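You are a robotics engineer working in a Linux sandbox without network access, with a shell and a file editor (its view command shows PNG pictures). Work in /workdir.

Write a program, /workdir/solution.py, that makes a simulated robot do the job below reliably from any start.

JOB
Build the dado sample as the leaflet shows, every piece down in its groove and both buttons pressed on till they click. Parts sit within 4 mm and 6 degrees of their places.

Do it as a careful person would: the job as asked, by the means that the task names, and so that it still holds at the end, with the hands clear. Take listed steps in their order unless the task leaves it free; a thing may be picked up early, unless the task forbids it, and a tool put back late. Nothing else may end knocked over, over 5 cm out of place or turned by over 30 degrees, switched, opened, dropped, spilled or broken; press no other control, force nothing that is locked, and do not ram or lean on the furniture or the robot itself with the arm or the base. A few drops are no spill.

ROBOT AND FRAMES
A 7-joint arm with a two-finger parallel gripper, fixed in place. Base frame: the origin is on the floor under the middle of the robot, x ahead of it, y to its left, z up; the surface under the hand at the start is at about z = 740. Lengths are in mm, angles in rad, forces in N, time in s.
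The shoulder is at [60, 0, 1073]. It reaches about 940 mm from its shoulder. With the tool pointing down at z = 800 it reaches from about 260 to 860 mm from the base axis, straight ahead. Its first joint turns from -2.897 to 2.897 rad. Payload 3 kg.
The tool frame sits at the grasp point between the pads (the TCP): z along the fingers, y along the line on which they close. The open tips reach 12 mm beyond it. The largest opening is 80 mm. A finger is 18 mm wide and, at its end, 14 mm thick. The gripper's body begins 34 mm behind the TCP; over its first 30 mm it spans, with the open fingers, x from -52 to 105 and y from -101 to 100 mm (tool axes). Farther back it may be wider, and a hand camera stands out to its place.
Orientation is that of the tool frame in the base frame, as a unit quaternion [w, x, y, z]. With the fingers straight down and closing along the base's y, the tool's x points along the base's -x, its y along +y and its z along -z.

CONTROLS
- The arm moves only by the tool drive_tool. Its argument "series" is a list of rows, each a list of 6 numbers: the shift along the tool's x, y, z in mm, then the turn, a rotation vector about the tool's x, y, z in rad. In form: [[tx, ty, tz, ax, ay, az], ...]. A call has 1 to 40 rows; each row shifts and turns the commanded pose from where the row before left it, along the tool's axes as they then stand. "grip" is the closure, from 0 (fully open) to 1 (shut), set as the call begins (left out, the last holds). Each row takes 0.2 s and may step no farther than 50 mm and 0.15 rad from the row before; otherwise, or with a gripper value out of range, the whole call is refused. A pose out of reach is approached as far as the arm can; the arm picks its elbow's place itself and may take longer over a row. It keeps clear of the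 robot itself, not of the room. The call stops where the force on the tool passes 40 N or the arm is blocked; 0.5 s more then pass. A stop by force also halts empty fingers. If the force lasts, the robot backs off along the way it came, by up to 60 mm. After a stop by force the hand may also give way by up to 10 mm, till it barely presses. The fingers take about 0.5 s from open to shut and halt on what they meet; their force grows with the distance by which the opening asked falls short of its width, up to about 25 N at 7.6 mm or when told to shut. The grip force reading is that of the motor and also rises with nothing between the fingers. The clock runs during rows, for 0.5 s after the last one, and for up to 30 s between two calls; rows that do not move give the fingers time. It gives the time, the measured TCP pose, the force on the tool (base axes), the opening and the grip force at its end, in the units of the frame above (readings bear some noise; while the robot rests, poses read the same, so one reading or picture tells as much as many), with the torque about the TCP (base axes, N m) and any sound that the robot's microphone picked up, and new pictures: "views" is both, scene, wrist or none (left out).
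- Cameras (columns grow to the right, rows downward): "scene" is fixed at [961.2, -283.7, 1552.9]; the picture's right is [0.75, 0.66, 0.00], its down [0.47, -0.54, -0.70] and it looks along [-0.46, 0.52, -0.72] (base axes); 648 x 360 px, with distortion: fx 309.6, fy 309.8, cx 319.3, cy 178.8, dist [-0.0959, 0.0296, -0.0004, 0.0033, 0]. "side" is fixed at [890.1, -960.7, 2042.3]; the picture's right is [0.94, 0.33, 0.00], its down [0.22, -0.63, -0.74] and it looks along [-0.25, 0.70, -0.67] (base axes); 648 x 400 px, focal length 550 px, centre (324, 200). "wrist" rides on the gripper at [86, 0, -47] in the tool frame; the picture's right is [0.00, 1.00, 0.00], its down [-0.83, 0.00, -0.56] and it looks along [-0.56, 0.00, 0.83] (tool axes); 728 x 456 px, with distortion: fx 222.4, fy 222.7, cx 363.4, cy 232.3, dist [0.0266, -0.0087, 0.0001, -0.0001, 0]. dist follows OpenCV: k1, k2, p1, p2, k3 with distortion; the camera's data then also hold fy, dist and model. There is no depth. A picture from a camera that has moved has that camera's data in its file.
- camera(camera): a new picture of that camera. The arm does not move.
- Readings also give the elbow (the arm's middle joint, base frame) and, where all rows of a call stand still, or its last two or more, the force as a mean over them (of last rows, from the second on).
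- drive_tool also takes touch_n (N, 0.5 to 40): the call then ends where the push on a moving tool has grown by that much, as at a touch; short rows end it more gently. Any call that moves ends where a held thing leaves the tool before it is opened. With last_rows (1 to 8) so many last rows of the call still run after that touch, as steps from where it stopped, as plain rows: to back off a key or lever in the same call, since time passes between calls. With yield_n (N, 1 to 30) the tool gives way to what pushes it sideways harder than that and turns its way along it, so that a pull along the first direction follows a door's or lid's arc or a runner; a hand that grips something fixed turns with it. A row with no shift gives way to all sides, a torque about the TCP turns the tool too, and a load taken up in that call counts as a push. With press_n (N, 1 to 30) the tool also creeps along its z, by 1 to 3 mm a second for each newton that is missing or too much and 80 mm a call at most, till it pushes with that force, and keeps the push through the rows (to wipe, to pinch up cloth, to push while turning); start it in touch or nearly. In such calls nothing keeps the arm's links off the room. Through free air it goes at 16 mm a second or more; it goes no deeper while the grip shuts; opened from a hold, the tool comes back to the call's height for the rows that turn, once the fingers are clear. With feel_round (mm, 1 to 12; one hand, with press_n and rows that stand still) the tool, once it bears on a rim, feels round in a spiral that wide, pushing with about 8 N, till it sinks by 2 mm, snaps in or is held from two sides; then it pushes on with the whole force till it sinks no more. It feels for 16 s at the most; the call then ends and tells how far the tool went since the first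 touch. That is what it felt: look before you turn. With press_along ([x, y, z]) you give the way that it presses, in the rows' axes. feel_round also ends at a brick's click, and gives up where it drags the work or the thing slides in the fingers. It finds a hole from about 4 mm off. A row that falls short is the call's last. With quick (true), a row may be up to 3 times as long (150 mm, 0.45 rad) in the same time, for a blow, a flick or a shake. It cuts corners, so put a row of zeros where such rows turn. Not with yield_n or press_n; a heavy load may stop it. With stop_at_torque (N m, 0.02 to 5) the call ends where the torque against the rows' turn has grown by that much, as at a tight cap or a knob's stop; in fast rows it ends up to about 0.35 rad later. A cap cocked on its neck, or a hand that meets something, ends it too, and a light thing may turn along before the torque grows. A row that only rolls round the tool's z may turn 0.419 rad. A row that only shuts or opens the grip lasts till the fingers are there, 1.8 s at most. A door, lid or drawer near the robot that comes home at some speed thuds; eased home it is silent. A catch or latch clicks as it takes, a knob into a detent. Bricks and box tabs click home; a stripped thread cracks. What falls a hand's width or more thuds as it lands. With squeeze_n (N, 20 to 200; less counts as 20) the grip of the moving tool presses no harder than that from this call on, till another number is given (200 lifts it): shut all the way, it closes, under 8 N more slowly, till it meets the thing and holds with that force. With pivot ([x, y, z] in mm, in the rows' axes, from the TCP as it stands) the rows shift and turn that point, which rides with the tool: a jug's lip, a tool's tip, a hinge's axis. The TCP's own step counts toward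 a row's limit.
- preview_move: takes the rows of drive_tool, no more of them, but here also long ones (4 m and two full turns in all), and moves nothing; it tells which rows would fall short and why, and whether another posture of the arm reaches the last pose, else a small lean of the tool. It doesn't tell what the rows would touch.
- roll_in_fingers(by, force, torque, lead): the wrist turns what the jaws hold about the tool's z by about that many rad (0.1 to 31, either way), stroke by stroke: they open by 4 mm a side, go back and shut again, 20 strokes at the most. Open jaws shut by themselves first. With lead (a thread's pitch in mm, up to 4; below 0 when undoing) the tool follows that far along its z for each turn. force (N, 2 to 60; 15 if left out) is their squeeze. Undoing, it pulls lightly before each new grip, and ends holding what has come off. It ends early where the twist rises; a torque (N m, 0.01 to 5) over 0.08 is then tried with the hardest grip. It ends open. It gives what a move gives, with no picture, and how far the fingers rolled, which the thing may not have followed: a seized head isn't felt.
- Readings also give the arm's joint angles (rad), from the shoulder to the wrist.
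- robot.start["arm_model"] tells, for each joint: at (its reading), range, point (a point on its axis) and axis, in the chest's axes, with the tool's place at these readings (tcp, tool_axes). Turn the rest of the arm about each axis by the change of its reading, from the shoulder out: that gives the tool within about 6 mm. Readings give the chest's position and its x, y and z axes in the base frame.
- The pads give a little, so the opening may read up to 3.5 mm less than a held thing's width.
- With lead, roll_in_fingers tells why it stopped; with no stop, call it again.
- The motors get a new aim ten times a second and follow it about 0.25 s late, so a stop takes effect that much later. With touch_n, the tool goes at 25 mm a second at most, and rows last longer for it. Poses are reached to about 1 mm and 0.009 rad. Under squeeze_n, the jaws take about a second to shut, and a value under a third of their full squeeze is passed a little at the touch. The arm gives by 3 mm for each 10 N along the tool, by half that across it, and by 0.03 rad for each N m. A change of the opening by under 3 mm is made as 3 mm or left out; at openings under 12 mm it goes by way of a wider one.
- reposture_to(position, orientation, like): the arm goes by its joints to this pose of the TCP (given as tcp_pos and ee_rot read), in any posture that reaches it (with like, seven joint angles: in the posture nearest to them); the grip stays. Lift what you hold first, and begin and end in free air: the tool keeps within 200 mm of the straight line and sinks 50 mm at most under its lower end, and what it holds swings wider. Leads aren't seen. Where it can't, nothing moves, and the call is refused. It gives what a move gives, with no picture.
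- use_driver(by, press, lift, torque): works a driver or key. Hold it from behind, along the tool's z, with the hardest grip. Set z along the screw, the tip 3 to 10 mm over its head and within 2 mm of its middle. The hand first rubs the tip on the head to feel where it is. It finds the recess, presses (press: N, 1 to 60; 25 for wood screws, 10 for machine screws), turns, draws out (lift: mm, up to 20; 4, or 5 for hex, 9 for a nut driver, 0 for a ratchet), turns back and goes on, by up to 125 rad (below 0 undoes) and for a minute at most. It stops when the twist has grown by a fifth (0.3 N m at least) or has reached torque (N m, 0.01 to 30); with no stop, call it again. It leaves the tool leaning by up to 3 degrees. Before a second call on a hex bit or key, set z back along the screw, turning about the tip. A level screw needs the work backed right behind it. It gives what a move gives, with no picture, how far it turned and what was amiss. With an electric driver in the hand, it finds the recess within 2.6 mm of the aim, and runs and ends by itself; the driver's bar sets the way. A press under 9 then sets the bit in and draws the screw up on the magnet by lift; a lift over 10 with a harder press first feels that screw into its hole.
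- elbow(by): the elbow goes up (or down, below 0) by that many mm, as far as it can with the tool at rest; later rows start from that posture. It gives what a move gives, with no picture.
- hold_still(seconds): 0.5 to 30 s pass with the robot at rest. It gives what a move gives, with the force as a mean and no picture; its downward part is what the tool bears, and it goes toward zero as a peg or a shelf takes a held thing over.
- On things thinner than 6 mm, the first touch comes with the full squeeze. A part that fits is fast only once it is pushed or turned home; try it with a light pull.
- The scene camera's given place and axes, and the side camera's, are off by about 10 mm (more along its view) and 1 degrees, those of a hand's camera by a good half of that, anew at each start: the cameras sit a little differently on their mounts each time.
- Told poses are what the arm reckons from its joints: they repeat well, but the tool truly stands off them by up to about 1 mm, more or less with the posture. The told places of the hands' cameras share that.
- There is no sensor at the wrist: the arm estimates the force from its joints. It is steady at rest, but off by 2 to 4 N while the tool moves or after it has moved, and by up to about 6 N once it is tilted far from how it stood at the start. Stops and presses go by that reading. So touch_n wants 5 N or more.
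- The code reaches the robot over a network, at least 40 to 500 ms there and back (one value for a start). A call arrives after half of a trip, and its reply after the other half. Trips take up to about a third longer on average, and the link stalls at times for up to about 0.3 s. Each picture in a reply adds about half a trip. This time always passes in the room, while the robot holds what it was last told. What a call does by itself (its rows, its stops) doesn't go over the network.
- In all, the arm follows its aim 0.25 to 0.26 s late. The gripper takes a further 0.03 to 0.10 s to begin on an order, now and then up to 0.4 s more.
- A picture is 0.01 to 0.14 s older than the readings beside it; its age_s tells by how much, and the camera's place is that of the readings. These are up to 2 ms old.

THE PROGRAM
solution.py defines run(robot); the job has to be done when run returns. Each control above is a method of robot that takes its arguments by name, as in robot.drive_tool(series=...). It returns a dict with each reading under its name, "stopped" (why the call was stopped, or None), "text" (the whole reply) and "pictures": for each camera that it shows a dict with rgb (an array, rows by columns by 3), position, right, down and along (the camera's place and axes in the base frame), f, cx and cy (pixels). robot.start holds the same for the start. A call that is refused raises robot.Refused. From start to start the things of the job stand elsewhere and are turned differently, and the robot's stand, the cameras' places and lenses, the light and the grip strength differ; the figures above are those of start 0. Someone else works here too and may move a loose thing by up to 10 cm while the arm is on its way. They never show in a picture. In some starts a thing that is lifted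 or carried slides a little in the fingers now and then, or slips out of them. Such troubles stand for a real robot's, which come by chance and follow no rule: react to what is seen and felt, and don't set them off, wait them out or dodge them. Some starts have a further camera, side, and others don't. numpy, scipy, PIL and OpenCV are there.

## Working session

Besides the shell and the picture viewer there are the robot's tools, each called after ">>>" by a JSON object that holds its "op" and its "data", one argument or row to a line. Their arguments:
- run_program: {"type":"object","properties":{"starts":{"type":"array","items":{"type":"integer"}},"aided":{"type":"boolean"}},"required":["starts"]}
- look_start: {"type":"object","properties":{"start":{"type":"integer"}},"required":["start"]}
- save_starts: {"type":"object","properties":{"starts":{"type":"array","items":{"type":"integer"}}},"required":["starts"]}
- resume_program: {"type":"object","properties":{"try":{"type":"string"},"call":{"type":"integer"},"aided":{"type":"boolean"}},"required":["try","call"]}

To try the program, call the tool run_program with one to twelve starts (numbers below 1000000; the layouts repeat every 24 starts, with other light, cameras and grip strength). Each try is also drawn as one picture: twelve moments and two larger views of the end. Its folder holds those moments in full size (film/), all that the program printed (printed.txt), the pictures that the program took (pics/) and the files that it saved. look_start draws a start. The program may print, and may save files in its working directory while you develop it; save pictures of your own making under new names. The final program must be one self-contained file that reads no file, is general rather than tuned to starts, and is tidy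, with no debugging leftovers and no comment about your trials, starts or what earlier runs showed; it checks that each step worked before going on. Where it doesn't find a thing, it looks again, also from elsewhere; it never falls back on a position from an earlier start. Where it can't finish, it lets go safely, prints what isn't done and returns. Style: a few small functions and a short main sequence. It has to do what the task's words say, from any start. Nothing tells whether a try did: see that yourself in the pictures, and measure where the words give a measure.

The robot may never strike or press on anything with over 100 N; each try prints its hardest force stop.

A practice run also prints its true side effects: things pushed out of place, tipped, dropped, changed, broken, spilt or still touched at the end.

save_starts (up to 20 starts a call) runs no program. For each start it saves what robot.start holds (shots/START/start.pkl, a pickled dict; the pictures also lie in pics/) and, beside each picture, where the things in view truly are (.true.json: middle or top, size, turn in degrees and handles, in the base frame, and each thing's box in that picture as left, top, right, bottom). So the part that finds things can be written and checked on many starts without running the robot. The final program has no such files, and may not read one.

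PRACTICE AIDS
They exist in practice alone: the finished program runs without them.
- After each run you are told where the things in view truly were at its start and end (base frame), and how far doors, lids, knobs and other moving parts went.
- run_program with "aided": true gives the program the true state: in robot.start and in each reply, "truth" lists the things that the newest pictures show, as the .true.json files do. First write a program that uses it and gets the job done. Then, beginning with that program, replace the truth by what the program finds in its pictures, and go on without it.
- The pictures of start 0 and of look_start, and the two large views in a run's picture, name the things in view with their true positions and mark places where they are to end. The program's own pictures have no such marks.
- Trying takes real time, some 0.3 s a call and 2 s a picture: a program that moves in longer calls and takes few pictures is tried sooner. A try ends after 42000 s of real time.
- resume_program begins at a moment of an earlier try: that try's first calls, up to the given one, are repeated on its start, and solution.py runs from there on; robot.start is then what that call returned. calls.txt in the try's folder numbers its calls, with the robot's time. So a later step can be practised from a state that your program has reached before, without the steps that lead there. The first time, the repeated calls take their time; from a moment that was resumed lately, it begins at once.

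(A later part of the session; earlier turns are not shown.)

```bash
cd /workdir; cat src/j_work.py
```

```text
# ---------------------------------------------------------------- looking round

SURVEY = [(0, -90, 6, 90), (-360, -80, 18, 90), (-340, -20, 7, 0), (-100, -80, 16, -90), (130, -20, 32, 90),
          (340, -20, 7, 180), (360, -80, 18, 90)]  # x and y of what is looked at, the camera's lean and its bearing
OTHER_VIEWS = sorted(itertools.product((0, 15, -15, 30), (0, 30, -30, 60, -60, 100, -100, 140, -140, 180), (0, 50, 100, 180)),
                     key=lambda change: np.abs(change) @ (2, 1, 0.7))
STORE = {SKIRTING: -92, SHOE: -136, TOP_RAIL: -184, CHAIR_RAIL: -238.5}
UNSEEN = Boxes.of([(*TABLE_SPAN[:4], 0, 260)])


class Trouble(Exception):
    """Something didn't go as planned."""


def demand(condition, complaint):
    if not condition:
        raise Trouble(complaint)


def bearing_of(way):
    return np.degrees(np.arctan2(way[1], way[0]))


class Scout:
    """Takes the hand's camera round and keeps the bench's account of things true."""

    def __init__(self, robot):
        self.arm, self.held, self.grasp = Arm(robot), None, None
        pictures = [Picture(data, self.arm.pose, 80) for data in robot.start["pictures"].values()]
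        self.bench = Bench(spot_board(pictures)[0], pictures)

    def hazards(self):
        """All that stands about, with room round each loose part in case it has been moved."""
        loose = [apply(part.pose, part.kind.shape.corners) for part in self.bench.loose(self.held)]
        margins = Boxes.of([np.c_[corners.min(0) - (90, 90, 0), corners.max(0) + (90, 90, 0)] for corners in loose])
        return Boxes.join([self.bench.boxes(self.held), margins, ROBOT_FOOT])

    def aim(self, target, lean, bearing, distance, obstacles, hiders=NOTHING):
        """Points the camera at a target from about that side, or from as near to that as the arm can get."""
        arm = self.arm
        for tip, turn, further in OTHER_VIEWS:
            tool = arm.looking(target, lean + tip, bearing + turn, distance + further)
            hand = hand_boxes(80).at(tool)
            if hand.gap(obstacles) < 25 or hiders.hides(apply(tool, arm.camera[:3, 3]), target[None])[0]:
                continue
            if arm.joints.strain(arm.joints.posture(tool)) < 0.7 and arm.travel(tool, obstacles):
                return True
        return False

    def survey(self, turn=0):
        """Pictures of the whole table from well above it."""
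        kit = self.bench.kit
        obstacles = Boxes.join([UNSEEN.at(kit), ROBOT_FOOT])
        self.arm.grip(80)
        pictures = [self.arm.picture() for x, y, lean, bearing in SURVEY
                    if self.aim(apply(kit, (x, y, 0)), lean, bearing + turn + bearing_of(kit[:3, 0]), 430, obstacles)]
        demand(len(pictures) > 2, "the arm can't get round the table")
        return pictures

    def find_kit(self):
        """Finds the board, and from its edges how the camera really sits. Gives the pictures that this took."""
        for turn in (0, 25, -25):
            pictures = self.survey(turn)
            rough = spot_board(pictures)[0]
            mount, kit, merit = max((calibrate(pictures, rough @ frame(y * Y)) for y in (-15, 0, 15)), key=lambda fit: fit[2])
            self.bench = Bench(kit, pictures)
            LOG(self, 'kit', None, None, len(pictures), '%.2f' % merit, delta(np.eye(4), mount), delta(rough, kit))
            if merit > 0.2:
                self.arm.mount = mount
                for picture in pictures:
                    picture.pose = picture.pose @ mount
                return pictures
        raise Trouble("the board isn't to be seen")

    def take_stock(self):
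        """Finds the leaflet and the parts. Those that don't show well are looked for again when they are needed."""
        pictures, bench = self.find_kit(), self.bench
        bench = self.bench
        bench.parts = [Part(BEADBOARD, bench.kit @ frame((x, y, 0))) for x in (-RACK_X, RACK_X) for y in RACK_YS]
        for kind in (LEAFLET, SKIRTING, CHAIR_RAIL, TOP_RAIL, SHOE, POST, POST, PLINTH, PLINTH, BUTTON, BUTTON):
            part = Part(kind, bench.kit @ frame(STORE[kind] * Y) if kind in STORE else None)
            sure, pose = search(bench, part, pictures, bench.spots(kind), 5)
            part.pose = pose if sure > LIKELY or kind is LEAFLET else None
            part.pictures = pictures
            bench.parts.append(part)
            LOG(self, 'stock', None, part, '%.1f' % sure, where(self, kind, pose))
        LOG(self, 'survey', pictures, None)

    def look(self):
        """A picture whose place has been set right by the kit's edges in it, and the tool's place with it."""
        picture, bench = self.arm.picture(), self.bench
        if self.held:
            self.held.pose = picture.tool @ self.grasp
        self.arm.drift = inv(align([(KIT, bench.kit)], [picture], bench.boxes(), picture.tool, [0.6] * 3 + [0.002] * 3, (4, 3, 2, 1.5)))
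        picture.move(self.arm.drift)
        if self.held:
            self.held.pose = picture.tool @ self.grasp
        return picture

    def locate(self, part):
        """Finds the part from close by and from three sides, looking further afield if it has gone."""
        bench, distance = self.bench, 150 + 0.35 * part.kind.shape.size.max()
        self.arm.grip(80)
        for turn in (0, 25, -25, 40):
            if part.pose is None:
                sure, part.pose = search(bench, part, self.survey(turn), bench.spots(part.kind), 5)
                LOG(self, 'sought', None, part, '%.1f' % sure, where(self, part.kind, part.pose))
            was, spots = part.middle, bench.spots(part.kind)
            part.pictures = [self.look() for side in (-70, 0, 70)
                             if self.aim(was, 25, bearing_of(was) + side + turn, distance, self.hazards(), bench.boxes(part))]
            demand(part.pictures, f"there is no way to look at the {part.kind.name}")
            sure, part.pose = search(bench, part, part.pictures, spots[np.linalg.norm(spots - was, axis=1) < 170], 3)
            LOG(self, 'locate', part.pictures, part, '%.1f' % sure, where(self, part.kind, part.pose), 'moved %.1f' % np.linalg.norm(part.middle - was))
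            if sure < LIKELY:
                part.pose = None
            elif np.linalg.norm(part.middle - was) < 40:
                part.checked = True
                return
        raise Trouble(f"a {part.kind.name} isn't to be found")

    def look_at_held(self):
        """Finds how the part sits between the pads, where it may have slid or swung."""
        picture, part = self.look(), self.held
        hiders, fits = self.bench.boxes(part), []
        for start, doubt, spread in SLIDES:
            pose = align([part.body], [picture], hiders, picture.tool, spread, (12, 8, 5, 3, 2, 1.5), start) @ part.pose
            fits.append((shown(part.kind.shape, pose, [picture], hiders) - doubt, pose))
        merit, part.pose = max(fits, key=lambda fit: fit[0])
        LOG(self, 'held', picture, part, '%.2f/%.2f' % (fits[0][0], merit), delta(inv(self.grasp), inv(part.pose) @ picture.tool))
        self.grasp = inv(picture.tool) @ part.pose
        demand(merit > 0.15, f"the {part.kind.name} doesn't show in the fingers")


SLIDES = [((0,) * 6, 0, (0.7, 0.25, 0.7, 0.003, 0.01, 0.003))] + [
    ((x, 0, z, 0, pitch, 0), 0.07, (3, 0.25, 3, 0.003, 0.05, 0.003))
    for x, z in ((0, 0), (5, 0), (-5, 0), (0, 5), (0, -5)) for pitch in (0, 0.1, -0.1)]


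# ---------------------------------------------------------------- the work

PECKS = [(0, 0, 0)] + [(x * r, y * r, 0) for r in (0.5, 1.0, 1.6) for x, y in ((0, 1), (0, -1), (1.4, 0), (-1.4, 0))]


def squared(grasp, planned):
    """The part's pose in the hand once the pads have centred it and laid it flat."""
    off = grasp @ inv(planned)
    return frame(off[:3, 3] * (1, 0, 1), rotvec(off) * Y) @ planned


class Builder(Scout):
    """Moves the parts."""

    def go(self, tool):
        load = self.held.kind.shape.bulk.at(self.grasp) if self.held else NOTHING
        demand(self.arm.travel(tool, self.hazards(), load), self.arm.reply["stopped"] or "there is no way for the arm")

    def lower(self, by, force=6):
        """Goes straight down, till something is touched at the latest."""
        self.arm.drive(between(self.arm.pose, shifted(self.arm.pose, -by * Z), 1.5 if by < 12 else 4), touch_n=force)
        self.check_hold()

    def check_hold(self):
        demand(not self.held or self.arm.opening > self.held.kind.shape.size.min() - 4, "a part has left the fingers")

    def clearance(self, part, tool):
        """How far the tool has to be raised for the fingers to be well above the part."""
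        return max(45, part.boxes.corners()[:, 2].max() + 20 - finger_boxes(40).at(tool).corners()[:, 2].min())

    def hover(self, part, move):
        """Goes over the part and looks again. False if it isn't as the move takes it to be."""
        planned, tool = part.pose, part.pose @ move.like @ move.hold.tool
        self.go(shifted(tool, self.clearance(part, tool) * Z))
        picture = self.look()
        merit, pose = fitted(self.bench, part, planned, [*part.pictures, picture], (6, 4, 3, 2, 1.5))
        near = shown(part.kind.shape, pose, [picture], self.bench.boxes(part))
        LOG(self, 'hover', picture, part, '%.2f %.2f' % (merit, near), delta(planned, pose))
        if near < 0.25 and not part.checked:
            self.locate(part)
            return False
        part.pose, part.pictures = pose, [*part.pictures, picture]
        return part.kind.same(pose, planned, 5)

    def pick(self, part, move):
        arm, hold = self.arm, move.hold
        part.pose = part.pose @ move.like
        tool = part.pose @ hold.tool
        arm.grip(room_for(tool, hold.width, self.bench.boxes(part))[0])
        arm.settle(shifted(tool, (self.clearance(part, tool) - 12) * Z), within=0.6)
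        arm.drive([*between(arm.pose, tool), tool], touch_n=6)
        LOG(self, 'down', None, part, delta(tool, arm.pose), arm.reply['stopped'], '%.1f' % arm.opening)
        demand(apart(arm.pose, tool)[0] < 2.5, f"the fingers don't get round the {part.kind.name}")
        arm.grip(0)
        LOG(self, 'grip', None, part, delta(tool, arm.pose), '%.1f' % arm.opening, arm.reply['gripper_force'])
        demand(abs(arm.opening - hold.width + 1) < 3.5, f"the fingers have missed the {part.kind.name}")
        part.pictures = []
        self.held, self.grasp = part, squared(inv(arm.pose) @ part.pose, inv(hold.tool))
        demand(arm.rise(30), f"the {part.kind.name} doesn't come up")

    def height(self, place):
        """How far the held part's lowest and highest bottom corners are above where they are at that place."""
        corners = self.held.kind.shape.corners
        there = apply(place, corners)[:, 2]
        over = (apply(self.arm.pose @ self.grasp, corners)[:, 2] - there)[there < there.min() + 1]
        return over.min(), over.max()

    def enter(self, place, mouth, pecks):
        """Gets the held part into an opening that high above its place, by small tries. Gives the tries that are left."""
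        arm = self.arm
        while pecks:
            if self.height(place)[0] > mouth + 6:
                self.lower(self.height(place)[0] - mouth - 4)
            arm.drive([shifted(arm.pose, max(0, mouth + 3 - self.height(place)[0]) * Z)])
            self.look_at_held()
            arm.settle(shifted(place @ frame(pecks[0]), (mouth + 2) * Z) @ inv(self.grasp), self.grasp[:3, 3])
            before = delta(place, arm.pose @ self.grasp)  # DEV
            self.lower(min(6.5, mouth + 2))
            touched = arm.reply['stopped']  # DEV
            if self.held.kind.shape.size[0] > 100:
                self.look_at_held()
            LOG(self, 'peck', None, self.held, mouth, pecks[0], before, '->', delta(place, arm.pose @ self.grasp), np.array(self.height(place)), bool(touched))
            if self.height(place)[1] < mouth - 2:
                return pecks
            pecks = pecks[1:]
        raise Trouble(f"the {self.held.kind.name} doesn't go in")

    def put(self, place, mouths):
        """Carries the held part to a place, takes it down through the openings above that, and lets go."""
        arm, part, pecks = self.arm, self.held, PECKS
        self.go(shifted(place, (max(mouths, default=0) + 25) * Z) @ inv(self.grasp))
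        self.check_hold()
        self.look_at_held()
        demand(hand_boxes(arm.opening).at(place @ inv(self.grasp)).gap(self.bench.boxes(part)) > -2.5, f"the {part.kind.name} has slid")
        for mouth in mouths:
            pecks = self.enter(place, mouth, pecks)
        if not mouths:
            arm.settle(shifted(place, 10 * Z) @ inv(self.grasp), self.grasp[:3, 3], 0.6)
        self.lower(self.height(place)[0] + 4)
        LOG(self, 'floor', None, part, delta(place, arm.pose @ self.grasp), np.array(self.height(place)), bool(arm.reply['stopped']), arm.reply['ft_force'])
        demand(self.height(place)[0] < (9 if part.kind is BUTTON or not mouths else 2), f"the {part.kind.name} doesn't go down")
        self.let_go()

    def let_go(self):
        arm, part = self.arm, self.held
        part.pose, part.checked, self.held = arm.pose @ self.grasp, False, None
        arm.grip(room_for(arm.pose, arm.opening + 0.5, self.bench.boxes(part))[0])
        arm.rise(self.clearance(part, arm.pose))

    def bring(self, part, goals, mouths=(), keep_clear=NOTHING, pinned=()):
        """Brings a part to one of the goals, by way of rests if need be, and moves aside what is in the way."""
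        bench = self.bench
        if part.pose is None or part.kind.shape.size.max() < 100 and not part.checked:
            self.locate(part)
        for _ in range(12):
            planner = Planner(self.arm.joints, bench, part, bench.loose(part, *pinned))
            move = planner.first_move(goals, rests_for(bench, part, keep_clear))
            demand(move, f"there is no way to take the {part.kind.name}")
            LOG(self, 'plan', None, part, plan_words(self, part, move))
            if move.blockers:
                other, room = move.blockers[0], Boxes.join([keep_clear, move.room.grown(15)])
                rests = [rest for rest in rests_for(bench, other, room) if rest[0][2, :3] @ other.pose[2, :3] > 0.8]
                self.bring(other, rests, (), room, (*pinned, part))
            elif self.hover(part, move):
                self.pick(part, move)
                self.put(move.place, mouths if move.last else ())
                if move.last:
                    return
        raise Trouble(f"the {part.kind.name} doesn't get to its place")

    def recover(self):
        """Gets the hand free after some trouble, with what it holds put down safely."""
        arm, part = self.arm, self.held
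        if part and arm.opening > 5:
            arm.rise(30)
            planner = Planner(arm.joints, self.bench, part, [])
            rest = planner.rest_for(Hold(inv(self.grasp), arm.opening, 0), rests_for(self.bench, part, NOTHING))
            try:
                demand(rest is not None, "there is no rest")
                self.put(rest, ())
            except Trouble:
                arm.drive(between(arm.pose, shifted(arm.pose, -400 * Z)), touch_n=6)
                self.let_go()
        else:
            if part:
                part.pose = None
            self.held = None
            arm.grip(max(arm.opening, 20))
            arm.rise(60)

    def press(self, button, home):
        """Presses a button on with the shut fingers. False if it doesn't click."""
        arm = self.arm
        top = home @ frame((0, 0, BUTTON.shape.size[2] + 12)) @ turned(X, 180)
        tool = min((top @ turned(Z, angle) for angle in range(0, 360, 30)), key=lambda T: arm.joints.strain(arm.joints.posture(T)))
        arm.grip(0)
        self.go(shifted(tool, 25 * Z))
        arm.settle(shifted(tool, 12 * Z), within=0.6)
        for force in (6, 15, 25, 38):
            arm.drive(between(arm.pose, shifted(tool, -14 * Z), 1.0), touch_n=force)
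            LOG(self, 'press', None, button, force, delta(tool, arm.pose), arm.reply['ft_force'], arm.reply['text'].replace(chr(10), ' ; ') if force == 38 or 'lick' in arm.reply['text'] else '')
            arm.rise(3)
        arm.rise(45)

    def sits(self, part, home):
        """Whether a picture shows the part in its place."""
        picture, hiders = self.look(), self.bench.boxes(part)
        pose = align([part.body], [picture], hiders, frame(part.middle), [0.7] * 3 + [0.01] * 3, (5, 4, 3, 2, 1.5)) @ part.pose
        merit = shown(part.kind.shape, pose, [picture], hiders)
        LOG(self, 'after', picture, part, '%.2f' % merit, delta(home, pose))
        return merit > 0.2 and part.kind.same(pose, home, 3, 4)

    def fit(self, kind, foot, mouths):
        """One step of the leaflet. False if it can't be done."""
        home = self.bench.kit @ frame(foot)
        for attempt in range(5):
            part = min((p for p in self.bench.parts if p.kind is kind and not p.seated),
                       key=lambda p: 1e4 if p.pose is None else np.linalg.norm(p.middle - home[:3, 3]))
            try:
                if attempt:
                    self.locate(part)
                self.bring(part, [(home @ like, 0) for like in kind.alike], mouths)
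                if kind is BUTTON:
                    self.press(part, home)
                    part.pose = home
                demand(self.sits(part, home), f"the {kind.name} doesn't sit in its place")
                part.pose, part.seated = home, True
                return True
            except Trouble as trouble:
                print("Trying again:", trouble)
                self.recover()
        return False
```

```bash
cd /workdir; cat src/a_geom.py src/b_shapes.py src/b2_kit.py src/b3_parts.py src/c_arm.py
```

```text
import functools
import itertools
from collections import namedtuple

import cv2
import numpy as np
from scipy import ndimage
from scipy.spatial import ConvexHull, cKDTree
from scipy.spatial.transform import Rotation

X, Y, Z = np.eye(3)


# ---------------------------------------------------------------- geometry

def unit(v):
    return v / np.linalg.norm(v, axis=-1, keepdims=True)


def frame(pos=(0, 0, 0), rot=None):
    """A 4x4 pose from a position and a rotation (matrix or rotation vector)."""
    T = np.eye(4)
    T[:3, 3] = pos
    if rot is not None:
        rot = np.asarray(rot, float)
        T[:3, :3] = rot if rot.ndim == 2 else cv2.Rodrigues(rot)[0]
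    return T


def turned(axis, degrees):
    return frame(rot=np.radians(degrees) * np.asarray(axis, float))


def shifted(T, by):
    return frame(by) @ T


def inv(T):
    return frame(-T[:3, :3].T @ T[:3, 3], T[:3, :3].T)


def apply(T, points):
    return np.asarray(points, float) @ T[:3, :3].T + T[:3, 3]


def rotvec(R):
    return Rotation.from_matrix(R[:3, :3]).as_rotvec()


def apart(A, B):
    """Distance (mm) and angle (degrees) between two poses."""
    return np.linalg.norm(A[:3, 3] - B[:3, 3]), np.degrees(np.linalg.norm(rotvec(inv(A) @ B)))


def between(A, B, mm=4.0, degrees=0.7):
    """Poses along the straight way from A (left out) to B."""
    dist, angle = apart(A, B)
    n = int(max(1, np.ceil(dist / mm), np.ceil(angle / degrees)))
    turn = rotvec(inv(A) @ B)
    return [frame(A[:3, 3] + (B[:3, 3] - A[:3, 3]) * k, (A @ frame(rot=turn * k))[:3, :3])
            for k in np.arange(1, n + 1) / n]


class Boxes:
    """A set of oriented boxes: middles c, axes R and half sizes h."""

    def __init__(self, c, R, h):
        self.c, self.R, self.h = c, R, h

    @staticmethod
    def of(spans):
        """From rows of (x0, x1, y0, y1, z0, z1)."""
        s = np.array(spans, float).reshape(-1, 3, 2)
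        return Boxes(s.mean(2), np.tile(np.eye(3), (len(s), 1, 1)), np.ptp(s, axis=2) / 2)

    @staticmethod
    def join(sets):
        sets = [Boxes.of([])] + list(sets)
        return Boxes(*(np.concatenate([getattr(s, k) for s in sets]) for k in "cRh"))

    def at(self, T):
        return Boxes(apply(T, self.c), T[:3, :3] @ self.R, self.h)

    def take(self, which):
        return Boxes(self.c[which], self.R[which], self.h[which])

    def grown(self, by):
        return Boxes(self.c, self.R, self.h + by)

    def corners(self):
        signs = np.array(list(itertools.product((-1, 1), repeat=3)))
        return (self.c[:, None] + np.einsum("bij,bkj->bki", self.R, signs * self.h[:, None])).reshape(-1, 3)

    def local(self, points):
        return np.einsum("bji,nbj->nbi", self.R, points[:, None] - self.c)

    def depth(self, points):
        """How far each point lies outside the boxes (below 0: inside)."""
        return (np.abs(self.local(points)) - self.h).max(2).min(1, initial=1e3)

    def hides(self, eye, points, slack=0.6):
        """Which points have a box between them and the eye."""
        way, to_box = points - eye, self.c - eye
        reach = np.linalg.norm(way, axis=1)
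        n, b = np.nonzero((to_box ** 2).sum(1) - (way @ to_box.T / reach[:, None]) ** 2 < (self.h ** 2).sum(1))
        start, way = self.local(eye[None])[0][b], np.einsum("nji,nj->ni", self.R[b], way[n]) + 1e-9
        low, high = (-self.h[b] - start) / way, (self.h[b] - start) / way
        inside = np.minimum(np.maximum(low, high).min(1), 1) - np.maximum(np.minimum(low, high).max(1), 0)
        return np.bincount(n[inside * reach[n] > slack], minlength=len(points)) > 0

    def gap(self, other, far=30.0):
        """The least distance to other boxes by separating axes (below 0: overlap), far at most."""
        spread = [np.einsum("bij,bj->bi", np.abs(s.R), s.h) for s in (self, other)]
        i, j = np.nonzero((np.abs(self.c[:, None] - other.c) - spread[0][:, None] - spread[1] < far).all(2))
        if not len(i):
            return far
        A, B = self.R[i].transpose(0, 2, 1), other.R[j].transpose(0, 2, 1)
        axes = np.concatenate([A, B, np.cross(A[:, :, None], B[:, None]).reshape(-1, 9, 3)], 1)
        size = np.linalg.norm(axes, axis=2)
        span = np.abs(axes @ (self.c[i] - other.c[j])[:, :, None])
        span -= np.abs(axes @ self.R[i]) @ self.h[i][:, :, None] + np.abs(axes @ other.R[j]) @ other.h[j][:, :, None]
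        return min(far, np.where(size > 1e-3, span[:, :, 0] / np.maximum(size, 1e-3), -1e9).max(1).min())


NOTHING = Boxes.of([])


# ---------------------------------------------------------------- shapes

def carve(spans, cuts):
    """Boxes that are left of the spans when the cuts are taken out."""
    spans = [np.array(s, float).reshape(3, 2) for s in spans]
    for cut in np.array(cuts, float).reshape(-1, 3, 2):
        left = []
        for s in spans:
            if (np.minimum(s[:, 1], cut[:, 1]) <= np.maximum(s[:, 0], cut[:, 0])).any():
                left.append(s)
                continue
            for axis, end in itertools.product((2, 1, 0), (0, 1)):
                if s[axis, 0] < cut[axis, end] < s[axis, 1]:
                    left.append(s.copy())
                    left[-1][axis, 1 - end] = s[axis, end] = cut[axis, end]
        spans = left
    return spans


def along_edge(a, b, pitch):
    n = int(np.clip(np.linalg.norm(b - a) / pitch, 1, 36))
    return a + (b - a) * ((np.arange(n) + 0.5) / n)[:, None]


def prism(profile, half):
    """Corners of a (y, z) profile drawn out along x."""
    return [(x, y, z) for x in (-half, half) for y, z in profile]


def lathe(profile, sides=20):
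    """Corners of a (radius, z) profile turned about z."""
    return [(r * np.cos(a), r * np.sin(a), z) for r, z in profile for a in np.arange(sides) * 2 * np.pi / sides]


class Shape:
    """A thing made of boxes less cuts, of convex hulls, and of round holes (x, y, z, radius, facing) drawn on it.

    It keeps points on its edges, each with the edge's way and the normals of the two faces that meet there.
    """

    def __init__(self, spans=(), cuts=(), hulls=(), holes=(), pitch=3.0, bulk=None):
        self.solid = Boxes.of(carve(spans, cuts))
        self.bulk = Boxes.join([self.solid, Boxes.of(bulk or [np.c_[np.min(h, 0), np.max(h, 0)] for h in hulls])])
        rows = [*self._box_edges([*spans, *cuts], pitch), *self._hull_edges(hulls, pitch), *self._rims(holes)]
        self.points, self.ways, self.face_a, self.face_b = np.array(rows).transpose(1, 0, 2)
        self.crease = (self.face_a * self.face_b).sum(1) < 0.77
        self.corners = np.concatenate([self.solid.corners(), *hulls])
        self.corners = self.corners[ConvexHull(self.corners).vertices]
        self.low, self.high = self.corners.min(0), self.corners.max(0)
        self.middle, self.size = (self.low + self.high) / 2, self.high - self.low

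    def _box_edges(self, spans, pitch):
        quarters = np.array([(1, 1), (1, -1), (-1, -1), (-1, 1)])
        for s, k in itertools.product(np.array(spans, float).reshape(-1, 3, 2), range(3)):
            i, j = (k + 1) % 3, (k + 2) % 3
            across = np.eye(3)[[i, j]]
            for corner in itertools.product(s[i], s[j]):
                ends = np.array(corner) @ across + np.outer(s[k], np.eye(3)[k])
                for p in along_edge(*ends, pitch):
                    filled = self.solid.depth(p + 0.2 * quarters @ across) < 1e-6
                    if filled.sum() % 2:
                        out = -quarters[filled].sum(0)
                        yield p, np.eye(3)[k], out[0] * across[0], out[1] * across[1]

    def _hull_edges(self, hulls, pitch):
        for corners in hulls:
            hull = ConvexHull(corners)
            for f, k in itertools.product(range(len(hull.simplices)), range(3)):
                g = hull.neighbors[f, k]
                normals = hull.equations[[f, g], :3]
                if f < g and normals[0] @ normals[1] < 0.9999:
                    a, b = hull.points[np.delete(hull.simplices[f], k)]
                    points = along_edge(a, b, pitch)
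                    yield from ((p, unit(b - a), *normals) for p in points[self.solid.depth(points) > 0.1])

    @staticmethod
    def _rims(holes):
        for (x, y, z, r, facing), a in itertools.product(holes, np.arange(16) * np.pi / 8):
            out = np.array([np.cos(a), np.sin(a), 0])
            yield (x, y, z) + r * out, np.cross(Z, out), facing * Z, np.zeros(3)

    def facing(self, eye, index):
        """Those of the indexed edge points that show as an edge to an eye given in the shape's frame."""
        to_eye = unit(eye - self.points[index])
        a, b = (to_eye * self.face_a[index]).sum(1), (to_eye * self.face_b[index]).sum(1)
        return index[np.where(self.crease[index], np.maximum(a, b) > 0.05, a * b < 0)]


# ---------------------------------------------------------------- the kit (mm; x along the base, y to its back, z up from the board)

def both_ends(span):
    return [span, (-span[1], -span[0], *span[2:])]


TABLE_Z, BOARD_THICK, BASE_TOP = 740.0, 12.0, 30.0
RACK_X, RACK_YS = 265.0, (-200, -140, -80, -20)
BOARD_SPAN = (-430, 430, -265, 65, -BOARD_THICK, 0)
TABLE_SPAN = (-610, 610, -322, 505, -BOARD_THICK - 40, -BOARD_THICK)
BOARD = Shape([BOARD_SPAN])
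KIT = Shape(
    [BOARD_SPAN, (-186, 186, -55, 40, 0, BASE_TOP), *both_ends((235, 295, -225, 25, 0, 20)),
     *both_ends((334, 386, -98, -62, 0, 14)), *both_ends((334, 386, -16, 36, 0, 26)),
     *both_ends((100, 120, -85, -77, 0, 16)), *both_ends((100, 120, -107, -99, 0, 16))],
    [(-146.5, 146.5, -6.6, 6.6, 18, BASE_TOP), (-136.8, 136.8, -23, -9.8, 20, BASE_TOP),
     (-133.8, 133.8, -41, -25.8, 25, BASE_TOP), *both_ends((146.5, 165.5, -12.5, 12.5, 8, BASE_TOP)),
     *both_ends((139.9, 172.1, -35.6, -18.4, 18, BASE_TOP)),
     *[s for y in RACK_YS for s in both_ends((244, 286, y - 6.6, y + 6.6, 0, 20))],
     *both_ends((343.8, 376.2, -88.6, -71.4, 0, 14)), *both_ends((350.4, 369.6, -2.6, 22.6, 0, 26))], pitch=4)


class Kind:
    """A sort of part. Its origin is the middle of its foot, z is up and its front looks to -y.

    spots: x, y and z values of where the pads may sit. alike: turns that leave it as it was.
    flips: turns after which it fills about the same room. faces: the ways in which it can rest.
    """

    def __init__(self, name, colour, shape, spots=(), alike=(), lean=None):
        self.name, self.colour, self.shape, self.spots, self.round = name, colour, shape, spots, len(alike) > 1
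        self.alike, self.flips = [np.eye(4)] + [self.about_middle(turn) for turn in alike], [np.eye(4)]
        for R in () if lean else Rotation.create_group("O").as_matrix():
            flip = self.about_middle(frame(rot=R))
            if np.abs(np.abs(R) @ shape.size - shape.size).max() < 6.5 and not any(self.same(flip, f) for f in self.flips):
                self.flips.append(flip)
        ups = [turned(X, lean)] if lean else [turned(X, a) for a in (0, 90, 180, 270)] + [turned(Y, 90), turned(Y, 270)]
        self.faces = [up[:3, :3] for up in ups if lean or self.round or self.steady(up[:3, :3])]

    def steady(self, R):
        """Whether the part stays standing when it is put down turned like this."""
        corners = (self.shape.corners - self.shape.middle) @ R.T
        foot = corners[corners[:, 2] < corners[:, 2].min() + 0.1, :2]
        return min(*foot.max(0), *-foot.min(0)) > max(3.5, corners[:, 2].max() / 12)

    def same(self, A, B, mm=3.0, degrees=10.0):
        """Whether two poses of such a part are as good as one."""
        A, B = (T @ frame(self.shape.middle) for T in (A, B))
        if self.round:
            return apart(A, B)[0] < mm and A[:3, 2] @ B[:3, 2] > np.cos(np.radians(degrees))
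        return any(np.less(apart(A @ frame(rot=like[:3, :3]), B), (mm, degrees)).all() for like in self.alike)

    def about_middle(self, turn):
        return frame(self.shape.middle) @ turn @ frame(-self.shape.middle)


SHOE = Kind("shoe moulding", "cream",
            Shape(hulls=[prism([(7, 0), (-7, 0), (-7, 9), (-4.4, 14.4), (1.6, 18.3), (7, 19)], 133)], pitch=1.5),
            ((52, -52), (0,), (15.5, 11)))
SKIRTING = Kind("skirting board", "green",
                Shape(hulls=[prism([(6, 0), (-6, 0), (-6, 38.3), (2, 48), (6, 48)], 136)], pitch=1.5,
                      bulk=[(-136, 136, -6, 6, 0, 41), (-136, 136, -3.8, 6, 41, 44.5), (-136, 136, -1, 6, 44.5, 48)]),
                ((55, -55), (0,), (35, 24)))
POST = Kind("post", "cream",
            Shape([(-18, 18, -15, 15, 22, 150), (-9, 9, -12, 12, 0, 22)], both_ends((9, 18, -6.5, 6.5, 22, 150)),
                  [lathe([(5, 150), (5, 175.5), (3, 178)])], pitch=2),
            ((0, -10, 10), (0, -7, 7), (144, 120, 95, 65, 35)), [turned(Z, 180)])
PLINTH = Kind("plinth block", "green",
              Shape(hulls=[prism([(8, 0), (-8, 0), (-8, 59), (8, 59)], 15.5) + prism([(5, 62), (-5, 62)], 12.3)], pitch=2),
              ((0, -7, 7), (0, -4, 4, -7.5, 7.5), (52, 56, 44, 31)), [turned(Z, 180)])
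BEADBOARD = Kind("beadboard", "green",
                 Shape([(-20.2, 15.2, -6, 6, 0, 122), (15.2, 20.2, -1.9, 1.9, 0, 122)],
                       [(-20.2, -14.7, -2.6, 2.6, 0, 122)], pitch=2),
                 ((-2, -7, 4), (0, -4, 4), (112, 100, 80, 61)), [turned(X, 180)])
TOP_RAIL = Kind("top rail", "cream",
                Shape([(-136.5, 136.5, -12, 12, 0, 28), (-145, 145, -5.5, 5.5, 14, 28)], [(-136.5, 136.5, -6.6, 6.6, 0, 10)],
                      pitch=2),
                ((55, -55), (0,), (17, 21)), [turned(Z, 180)])
CHAIR_RAIL = Kind("chair rail", "green",
                  Shape(hulls=[prism([(18, 0), (-17, 0), (-28, 9.3), (-28, 14.3), (-23.7, 18), (18, 18)], 185)],
                        holes=[(x, 0, z, 5.8, up) for x in (-156, 156) for z, up in ((18, 1), (0, -1))]),
                  ((0,), (-5,), (12, 15, 18, 20)))
BUTTON = Kind("button", "red",
              Shape(hulls=[lathe([(11, 0), (11, 12.6), (10.6, 13.6), (7.4, 16.9), (6.5, 17.3)])], holes=[(0, 0, 0, 5, -1)]),
              ((0,), (0,), (11.5, 14, 6.5)), [turned(Z, angle) for angle in range(30, 360, 30)])
LEAFLET = Kind("leaflet", "paper", Shape([(-210, 210, 0, 297, -2, 0), (-2, 2, -6, 0, -2, 0)], pitch=10), lean=60)


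# The leaflet's steps: what, where its foot belongs, and the heights above that at which it enters something.
STEPS = [(SHOE, (0, -33.4, 25), (5,)), (SKIRTING, (0, -16.4, 20), (10,)),
         *[(POST, (x, 0, 8), (22,)) for x in (-156, 156)], *[(PLINTH, (x, -27, 18), (12,)) for x in (-156, 156)],
         (BEADBOARD, (-126, 0, 18), (140, 12)), *[(BEADBOARD, (x, 0, 18), (122, 12)) for x in range(-90, 91, 36)],
         (BEADBOARD, (126, 0, 18), (140, 122, 12)), (TOP_RAIL, (0, 0, 130), (28, 14, 10)), (CHAIR_RAIL, (0, 0, 158), (28,)),
         *[(BUTTON, (x, 0, 176), (10,)) for x in (-156, 156)]]


# ---------------------------------------------------------------- the arm

PALM = Boxes.of([(-21, 21, -102, 102, -46, -34), (-26, 26, -104, 104, -62, -46), (-32, 32, -104, 104, -105, -62),
                 (-52, -30, -18, 18, -84, -41), (70, 108, -18, 18, -80, -38), (20, 90, -8, 8, -108, -58),
                 (-45, 45, -45, 45, -165, -100), (-33, 33, -100, 0, -145, -100)])
OPEN_TIPS = Shape(hulls=[list(itertools.product((8.98, 9), (49.2 * side, 54.15 * side), (-5.7, 9.3))) for side in (-1, 1)],
                  pitch=2)


def finger_boxes(opening):
    rows = []
    for side in (-1, 1):
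        for half, inner, outer, z0, z1 in ((9, 0, 14.5, -6, 12), (10, 1, 21, -13, -6), (10.5, 3, 27, -36, -13)):
            rows.append((-half, half, side * (opening / 2 + inner), side * (opening / 2 + outer), z0, z1))
    return Boxes.of(rows)


def hand_boxes(opening):
    return Boxes.join([PALM, finger_boxes(opening)])


class Kinematics:
    """The arm's joints, from the model that the robot tells."""

    def __init__(self, start):
        model = start["arm_model"]
        chest = frame(start["chest position"], np.array(start["chest axes"]).T)
        self.at = np.array(model["at"])
        self.low, self.high = np.array(model["range"]).T
        self.points = apply(chest, model["point"])
        self.axes = unit(np.array(model["axis"]) @ chest[:3, :3].T)
        self.tool = chest @ frame(model["tcp"], Rotation.from_matrix(np.array(model["tool_axes"]).T).as_matrix())

    def chain(self, q):
        """The tool's pose and each joint's point and axis."""
        T, points, axes = np.eye(4), [], []
        for p, a, angle in zip(self.points, self.axes, q - self.at):
            points.append(T[:3, :3] @ p + T[:3, 3])
            axes.append(T[:3, :3] @ a)
            step = frame(rot=a * angle)
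            step[:3, 3] = p - step[:3, :3] @ p
            T = T @ step
        return T @ self.tool, np.array(points), np.array(axes)

    def margin(self, q):
        return min((q - self.low).min(), (self.high - q).min())

    def solve(self, goal, q, easing=0):
        """Joint angles near q that reach the goal, drawn off their limits for some rounds; None if there are none."""
        q = np.array(q, float)
        for k in range(easing + 20):
            T, points, axes = self.chain(q)
            miss = np.r_[(goal[:3, 3] - T[:3, 3]) / 300, cv2.Rodrigues(goal[:3, :3] @ T[:3, :3].T)[0][:, 0]]
            if np.abs(miss).max() < 2e-3 and k >= easing:
                return q
            J = np.r_[np.cross(axes, T[:3, 3] - points).T / 300, axes.T]
            back = J.T @ np.linalg.inv(J @ J.T + 1e-3 * np.eye(6))
            ease = np.maximum(self.low + 0.35 - q, 0) - np.maximum(q - self.high + 0.35, 0)
            ease[2] -= 0.2 * q[2]
            step = back @ miss + (ease - back @ J @ ease) * (k < easing)
            q = np.clip(q + step / max(1, np.abs(step).max() / 0.5), self.low, self.high)
        return None

    def posture(self, goal):
        """Joint angles, with the elbow up, for a tool pose; None if it is out of reach."""
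        wrist = apply(goal, (0, 0, -207)) - self.points[1]
        q = np.array([np.arctan2(wrist[1], wrist[0]), 0.3, 0, 1.9, 0, 0.8, 0])
        twist = (inv(self.chain(q)[0]) @ goal)[:3, :3]
        roll = np.arctan2(twist[1, 0] - twist[0, 1], twist[0, 0] + twist[1, 1])
        middle = (self.low[6] + self.high[6]) / 2
        q[6] = np.clip((roll - middle + np.pi) % (2 * np.pi) - np.pi + middle, self.low[6], self.high[6])
        return self.solve(goal, q, 10) if np.linalg.norm(wrist) < 830 else None

    def strain(self, q):
        """How awkward a posture is, with the elbow swung out or a joint near its end; infinite if it won't do."""
        return np.inf if q is None or self.margin(q) < 0.08 else abs(q[2]) + 8 * max(0, 0.25 - self.margin(q))

    def links(self, q):
        """Boxes round the wrist and the forearm."""
        T, points, axes = self.chain(q)
        head, forearm = apply(T, (0, 0, -207)), unit(np.cross(axes[5], axes[4]))
        wrist_axes = np.c_[np.cross(axes[5], axes[6]), axes[5], axes[6]]
        return Boxes(np.array([head, points[5], points[5] - 130 * axes[4]]),
                     np.array([wrist_axes, wrist_axes, np.c_[forearm, axes[4], axes[5]]]),
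                     np.array([(48, 65, 58), (52, 95, 55), (58, 170, 105)], float))
```

```bash
cd /workdir; cat src/e_vision.py src/f_find.py src/g_arm.py
```

```text
# ---------------------------------------------------------------- seeing

def camera_pose(data):
    return frame(data["position"], Rotation.from_matrix(np.c_[data["right"], data["down"], data["along"]]).as_matrix())


def sample(image, px):
    """The image's values at these pixels."""
    flat = px.reshape(-1, 2).astype(np.float32)
    padded = np.resize(flat, (len(flat) // 1024 * 1024 + 1024, 2)).reshape(-1, 1024, 2)
    values = cv2.remap(image, padded, None, cv2.INTER_LINEAR, borderMode=cv2.BORDER_REPLICATE)
    return values.reshape(-1, *image.shape[2:])[:len(flat)].reshape(px.shape[:-1] + image.shape[2:])


class Picture:
    """A picture from the hand, the poses of its camera and of the tool, and the boxes of the hand that block its view."""

    def __init__(self, data, tool, opening):
        self.pose, self.tool = camera_pose(data), tool
        self.blockers = Boxes.join([finger_boxes(opening).grown(1.5), PALM.take([0])]).at(tool)
        self.focal = np.array([data["f"], data.get("fy", data["f"])])
        self.centre = np.array([data["cx"], data["cy"]], float)
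        self.dist = np.array(data.get("dist", np.zeros(5)), float)
        self.rgb = np.ascontiguousarray(data["rgb"])
        self.size = np.array(self.rgb.shape[1::-1])
        self.smooth = cv2.GaussianBlur(self.rgb.astype(np.float32), (0, 0), 0.6)

    def move(self, motion):
        self.pose, self.tool, self.blockers = motion @ self.pose, motion @ self.tool, self.blockers.at(motion)

    def project(self, points):
        """Pixels of points in the base frame, and which of them lie in the picture."""
        to_camera = inv(self.pose).astype(points.dtype)
        x, y, z = to_camera[:3, :3] @ points.reshape(-1, 3).T + to_camera[:3, 3:]
        x, y = x / np.maximum(z, 1), y / np.maximum(z, 1)
        r2 = np.minimum(x * x + y * y, 4)
        k1, k2, p1, p2, k3 = self.dist.tolist()
        stretch = 1 + r2 * (k1 + r2 * (k2 + r2 * k3)) + 2 * (p1 * y + p2 * x)
        (fx, fy), (cx, cy), (width, height) = self.focal.tolist(), self.centre.tolist(), self.size.tolist()
        u, v = (x * stretch + p2 * r2) * fx + cx, (y * stretch + p1 * r2) * fy + cy
        seen = (z > 1) & (r2 < 2.9) & (u > 4) & (v > 4) & (u < width - 5) & (v < height - 5)
        return np.stack([u, v], 1).reshape(*points.shape[:-1], 2), seen.reshape(points.shape[:-1])

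    def rays(self, px):
        """The directions, in the base frame, in which these pixels look."""
        flat = cv2.undistortPoints(((px - self.centre) / self.focal).reshape(-1, 1, 2), np.eye(3), self.dist)
        return unit(np.c_[flat[:, 0], np.ones(len(flat))]).reshape(*px.shape[:-1], 3) @ self.pose[:3, :3].T

    def render(self, boxes):
        """For each pixel the distance to the nearest of the boxes, and the number of the face hit: three to a box."""
        rays = self.rays(np.stack(np.meshgrid(*(np.arange(0.5, n, 2) for n in self.size)), -1))
        depth, number = np.full(rays.shape[:2], 1e4), np.full(rays.shape[:2], -1)
        corners, starts = boxes.corners().reshape(-1, 8, 3), boxes.local(self.pose[None, :3, 3])[0]
        ahead = ((corners - self.pose[:3, 3]) @ self.pose[:3, 2]).min(1) > 5
        for k, px in enumerate(self.project(corners)[0] / 2):
            (x0, y0), (x1, y1) = np.clip([px.min(0) - 4, px.max(0) + 5], 0, 1e4).astype(int)
            window = np.s_[y0:y1, x0:x1] if ahead[k] else np.s_[:, :]
            way = np.moveaxis(rays[window] @ boxes.R[k], 2, 0) + 1e-9
            middle, half = -starts[k][:, None, None] / way, boxes.h[k][:, None, None] / np.abs(way)
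            enter = (middle - half).max(0)
            hit = (enter < (middle + half).min(0)) & (enter > 0) & (enter < depth[window])
            depth[window][hit], number[window][hit] = enter[hit], 3 * k + (middle - half).argmax(0)[hit]
        return (image.repeat(2, 0).repeat(2, 1)[:self.size[1], :self.size[0]] for image in (depth, number))

    def edge_near(self, px, normal, reach):
        """The distance along the normal to the likeliest edge, and that edge's strength (0: none)."""
        steps = np.arange(-reach - 1, reach + 1.01, 0.5)
        side = normal[:, ::-1] * (1, -1)
        line = px[:, None] + steps[:, None] * normal[:, None]
        colour = sum(sample(self.smooth, line + k * side[:, None]) for k in (-1, 0, 1)) / 3
        slope = np.linalg.norm(colour[:, 2:] - colour[:, :-2], axis=2)
        before, peak, after = slope[:, :-2], slope[:, 1:-1], slope[:, 2:]
        strength = peak / (0.05 * colour.mean((1, 2))[:, None] + 3) * ((peak >= before) & (peak > after))
        k = (np.minimum(strength, 3) ** 0.7 * np.exp(-(steps[2:-2] / reach) ** 2)).argmax(1)
        before, peak, after, strength = (a[np.arange(len(k)), k] for a in (before, peak, after, strength))
        shift = 0.25 * (after - before) / np.maximum(2 * peak - before - after, 1e-6)
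        return steps[2:-2][k] + np.clip(shift, -0.25, 0.25), strength


class Edges:
    """The edge points of some bodies (shape, pose) that a picture can show, in the base frame."""

    def __init__(self, picture, bodies, hiders=NOTHING, of_hand=False):
        self.picture, eye, rows = picture, picture.pose[:3, 3], []
        for shape, pose in bodies:
            index = np.flatnonzero(picture.project(apply(pose, shape.points))[1])
            index = shape.facing(apply(inv(pose), eye), index)
            rows.append(np.c_[apply(pose, shape.points[index]), shape.ways[index] @ pose[:3, :3].T])
        rows = np.concatenate(rows)
        hiders = Boxes.join([hiders, NOTHING if of_hand else picture.blockers, *(shape.solid.at(pose) for shape, pose in bodies)])
        rows = rows[~hiders.hides(eye, rows[:, :3])]
        self.points, self.ways = rows[:, :3], rows[:, 3:]

    def measure(self, motion, reach):
        """With the bodies moved: offsets (px) to the picture's edges, their weights, the points and px per mm."""
        points = apply(motion, self.points)
        px = self.picture.project(points)[0]
        slopes = np.stack([self.picture.project(points + 0.1 * e)[0] - px for e in np.eye(3)], 2) / 0.1
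        tangent = np.einsum("nij,nj->ni", slopes, self.ways @ motion[:3, :3].T)
        normal = unit(tangent[:, ::-1] * (1, -1) + 1e-9)
        offset, strength = self.picture.edge_near(px, normal, reach)
        weight = np.clip(strength - 0.6, 0, 1.5) / 1.5 / (1 + (offset / (0.3 * reach)) ** 2) ** 2
        return offset, weight, points, np.einsum("ni,nij->nj", normal, slopes)


def rates(pivot, points, push):
    """How the offsets change with a shift along and a turn about the pivot's axes."""
    push = push @ pivot[:3, :3]
    return np.c_[push, np.cross(apply(inv(pivot), points), push)]


def nudge(step):
    return frame(step[:3], step[3:])


def improve(total, spread, J, offset, weight):
    """A least-squares step for unknowns that have moved by total so far and are known to within spread."""
    stiff = 1 / np.asarray(spread, float) ** 2
    return np.linalg.solve(J.T @ (J * weight[:, None]) + np.diag(stiff), J.T @ (weight * offset) - stiff * total)


def align(bodies, pictures, hiders, pivot, spread, reaches, start=(0,) * 6):
    """The motion that lays the bodies' edges on those in the pictures; spread is what it may be, about the pivot."""
    edges = [Edges(picture, bodies, hiders) for picture in pictures]
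    total = np.array(start, float)
    motion = pivot @ nudge(total) @ inv(pivot)
    for reach in reaches:
        offset, weight, points, push = map(np.concatenate, zip(*(e.measure(motion, reach) for e in edges)))
        total += improve(total, spread, rates(motion @ pivot, points, push), offset, weight)
        motion = pivot @ nudge(total) @ inv(pivot)
    return motion


def calibrate(pictures, kit, hiders=NOTHING):
    """From pictures with open fingers: the correction of the camera's seat, the kit's pose, and how well it then shows."""
    told, total = [picture.pose for picture in pictures], np.zeros(12)
    spread = (10, 10, 10, 0.02, 0.02, 0.02, 30, 30, 0.5, 0.001, 0.001, 0.05)
    for shape, reaches, tip_reaches in ((BOARD, (30, 30, 24, 20, 16, 12, 10, 8, 6, 4), ()), (KIT, (4, 3, 3, 2), ()),
                                        (KIT, (4, 4, 3, 3, 2, 2, 1.5, 1.5), (16, 12, 8, 6, 4, 3, 2, 2))):
        pose = kit @ nudge(total[6:])
        edges = [Edges(picture, [(shape, pose)], hiders) for picture in pictures]
        tips = [Edges(picture, [(OPEN_TIPS, picture.tool)], of_hand=True) for picture in pictures]
        for reach, tip_reach in itertools.zip_longest(reaches, tip_reaches):
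            now, rows = kit @ nudge(total[6:]), []
            for e in edges:
                offset, weight, points, push = e.measure(now @ inv(pose), reach)
                rows.append((np.c_[-rates(e.picture.pose, points, push), rates(now, points, push)], offset, weight))
            shown = np.concatenate([row[2] for row in rows]).mean()
            for e in tips if tip_reach else ():
                offset, weight, points, push = e.measure(np.eye(4), tip_reach)
                rows.append((np.c_[-rates(e.picture.pose, points, push), np.zeros((len(points), 6))], offset, 4 * weight))
            total += improve(total, spread, *map(np.concatenate, zip(*rows)))
            for picture, T in zip(pictures, told):
                picture.pose = T @ nudge(total[:6])
    for picture, T in zip(pictures, told):
        picture.pose = T
    return nudge(total[:6]), kit @ nudge(total[6:]), shown


def support(bodies, pictures, hiders=NOTHING, reach=2.5):
    """For each edge point of the bodies that a picture can show, how well it does show (0 to 1)."""
    return np.concatenate([Edges(p, bodies, hiders).measure(np.eye(4), reach)[1] for p in pictures])


def spot_board(pictures):
    """The board's rough pose: a warm oblong with blue table all round it, its long side towards the robot."""
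    cell = 10.0
    xs = np.arange(-1100, 1400, cell)
    ground = np.stack([*np.meshgrid(xs, xs), np.full((len(xs),) * 2, TABLE_Z + BOARD_THICK)], -1)
    warmth, count = 0.0, 0.5
    for picture in pictures:
        px, seen = picture.project(ground)
        rgb = sample(picture.smooth, px)
        warmth = warmth + seen * np.tanh(12 * (rgb[..., 0] - rgb[..., 2]) / (rgb.sum(-1) + 60))
        count = count + seen
    warmth = (warmth / count).astype(np.float32)
    board = Boxes.of([BOARD_SPAN])
    dx, dy = np.meshgrid(*[np.arange(-52, 53) * cell] * 2)
    best = (-np.inf, None)
    for yaw in np.radians(np.arange(0, 180, 1.5)):
        out = np.maximum(np.abs(dx * np.cos(yaw) + dy * np.sin(yaw)) - board.h[0, 0],
                         np.abs(dy * np.cos(yaw) - dx * np.sin(yaw)) - board.h[0, 1])
        inside, rim, ring = out < 0, (out < 0) & (out > -40), (out > 0) & (out < 40)
        pattern = 0.5 * inside / inside.sum() + 0.5 * rim / rim.sum() - ring / ring.sum()
        score = cv2.filter2D(warmth, -1, pattern.astype(np.float32), borderType=cv2.BORDER_CONSTANT)
        if score.max() > best[0]:
            best = (score.max(), frame(ground.reshape(-1, 3)[score.argmax()], yaw * Z))
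    score, middle = best
    if middle[:2, 1] @ middle[:2, 3] < 0:
        middle = middle @ turned(Z, 180)
    return middle @ frame((0, -board.c[0, 1], 0)), score


def paced(poses, stride):
    """Some of the closely spaced poses, so that a move starts and ends gently, and a pause."""
    n = int(len(poses) / stride) + 1
    t = np.arange(1, n + 1) / n
    return [poses[int(k)] for k in np.ceil((3 - 2 * t) * t * t * len(poses) - 1e-9) - 1] + [poses[-1]]


class Arm:
    """The robot with what has been learnt of it: where its camera sits and how far its readings are off."""

    def __init__(self, robot):
        self.robot, self.reply, self.joints = robot, robot.start, Kinematics(robot.start)
        self.drift, self.mount = np.eye(4), np.eye(4)
        self.camera = inv(self.told) @ camera_pose(robot.start["pictures"]["wrist"])

    @property
    def told(self):
        w, x, y, z = self.reply["ee_rot"]
        return frame(self.reply["tcp_pos"], Rotation.from_quat([x, y, z, w]).as_matrix())

    @property
    def pose(self):
        return self.drift @ self.told

    @property
    def opening(self):
        return self.reply["gripper_width"]

    def drive(self, aims, **options):
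        """Leads the tool through these poses. False if it was stopped or fell short."""
        poses = [self.pose]
        for aim in aims:
            poses += between(poses[-1], aim, 48, 8.3)
        steps = [inv(a) @ b for a, b in zip(poses, poses[1:])]
        for k in range(0, len(steps), 40):
            rows = [[*step[:3, 3].tolist(), *rotvec(step).tolist()] for step in steps[k:k + 40]]
            self.reply = self.robot.drive_tool(series=rows, **options)
            if self.reply["stopped"] or apart(self.pose, poses[k + len(rows)])[0] > 15:
                return False
        return True

    def follow(self, legs, stride=7, **options):
        return self.drive([pose for leg in legs for pose in paced(leg, stride)], **options)

    def rise(self, by):
        return self.follow([between(self.pose, shifted(self.pose, by * Z))])

    def grip(self, opening):
        self.drive([self.pose], grip=float(np.clip(1 - opening / 80, 0, 1)))

    def settle(self, goal, point=(0, 0, 0), within=0.25):
        """Brings a point that rides with the tool to its place. The joints stick, so each try comes from a little above."""
        for k in range(10):
            miss = apply(goal, point) - apply(self.pose, point)
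            askew = apart(self.pose, goal)[1] > 0.35 and k < 4
            if np.abs(miss * (1, 1, 0.4)).max() < within and not askew:
                return
            aim = goal if askew else shifted(self.pose, miss)
            self.drive([shifted(aim, 2.5 * Z), aim, aim])

    def picture(self):
        data = self.robot.camera(camera="wrist")["pictures"]["wrist"]
        picture = Picture(data, camera_pose(data) @ inv(self.camera), self.opening)
        picture.pose = picture.pose @ self.mount
        return picture

    def looking(self, target, lean, bearing, distance):
        """The tool's pose that points the camera at a target, leaning from straight down towards a bearing."""
        view = turned(Z, bearing) @ turned(Y, -lean) @ frame(rot=np.c_[Y, X, -Z])
        return frame(target) @ view @ frame((0, 0, -distance)) @ inv(self.camera)

    def crossing(self, goal, obstacles, load):
        """The lowest way, as a list of postures, from over the tool to over the goal that keeps arm and load well clear."""
        joints, body = self.joints, Boxes.join([hand_boxes(self.opening), load])
        for height in np.arange(min(self.pose[2, 3], goal[2, 3]), TABLE_Z + 560, 20):
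            ends = [joints.posture(shifted(T, max(0, height - T[2, 3]) * Z)) for T in (self.pose, goal)]
            if ends[0] is not None and ends[1] is not None:
                way = np.linspace(*ends, int(np.abs(ends[1] - ends[0]).max() / 0.06) + 2)
                if all(Boxes.join([body.at(joints.chain(q)[0]), joints.links(q)]).gap(obstacles) > 20 for q in way):
                    return way
        return None

    def travel(self, goal, obstacles, load=NOTHING):
        """Goes up, across by the joints and straight down to the goal. False if it can't, or was stopped."""
        way = self.crossing(goal, obstacles, load)
        if way is None or not self.rise(self.joints.chain(way[0])[0][2, 3] - self.pose[2, 3]):
            return False
        for stretch in np.array_split(way, len(way) // 14 + 1):
            T = self.joints.chain(stretch[-1])[0]
            x, y, z, w = Rotation.from_matrix(T[:3, :3]).as_quat().tolist()
            try:
                self.reply = self.robot.reposture_to(position=T[:3, 3].tolist(), orientation=[w, x, y, z], like=stretch[-1].tolist())
            except self.robot.Refused as refusal:
                print("REFUSED", refusal, stretch[-1], self.reply["joint angles"])  # DEV
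                return False
            if self.reply["stopped"]:
                return False
        return self.follow([between(self.pose, goal)])
```

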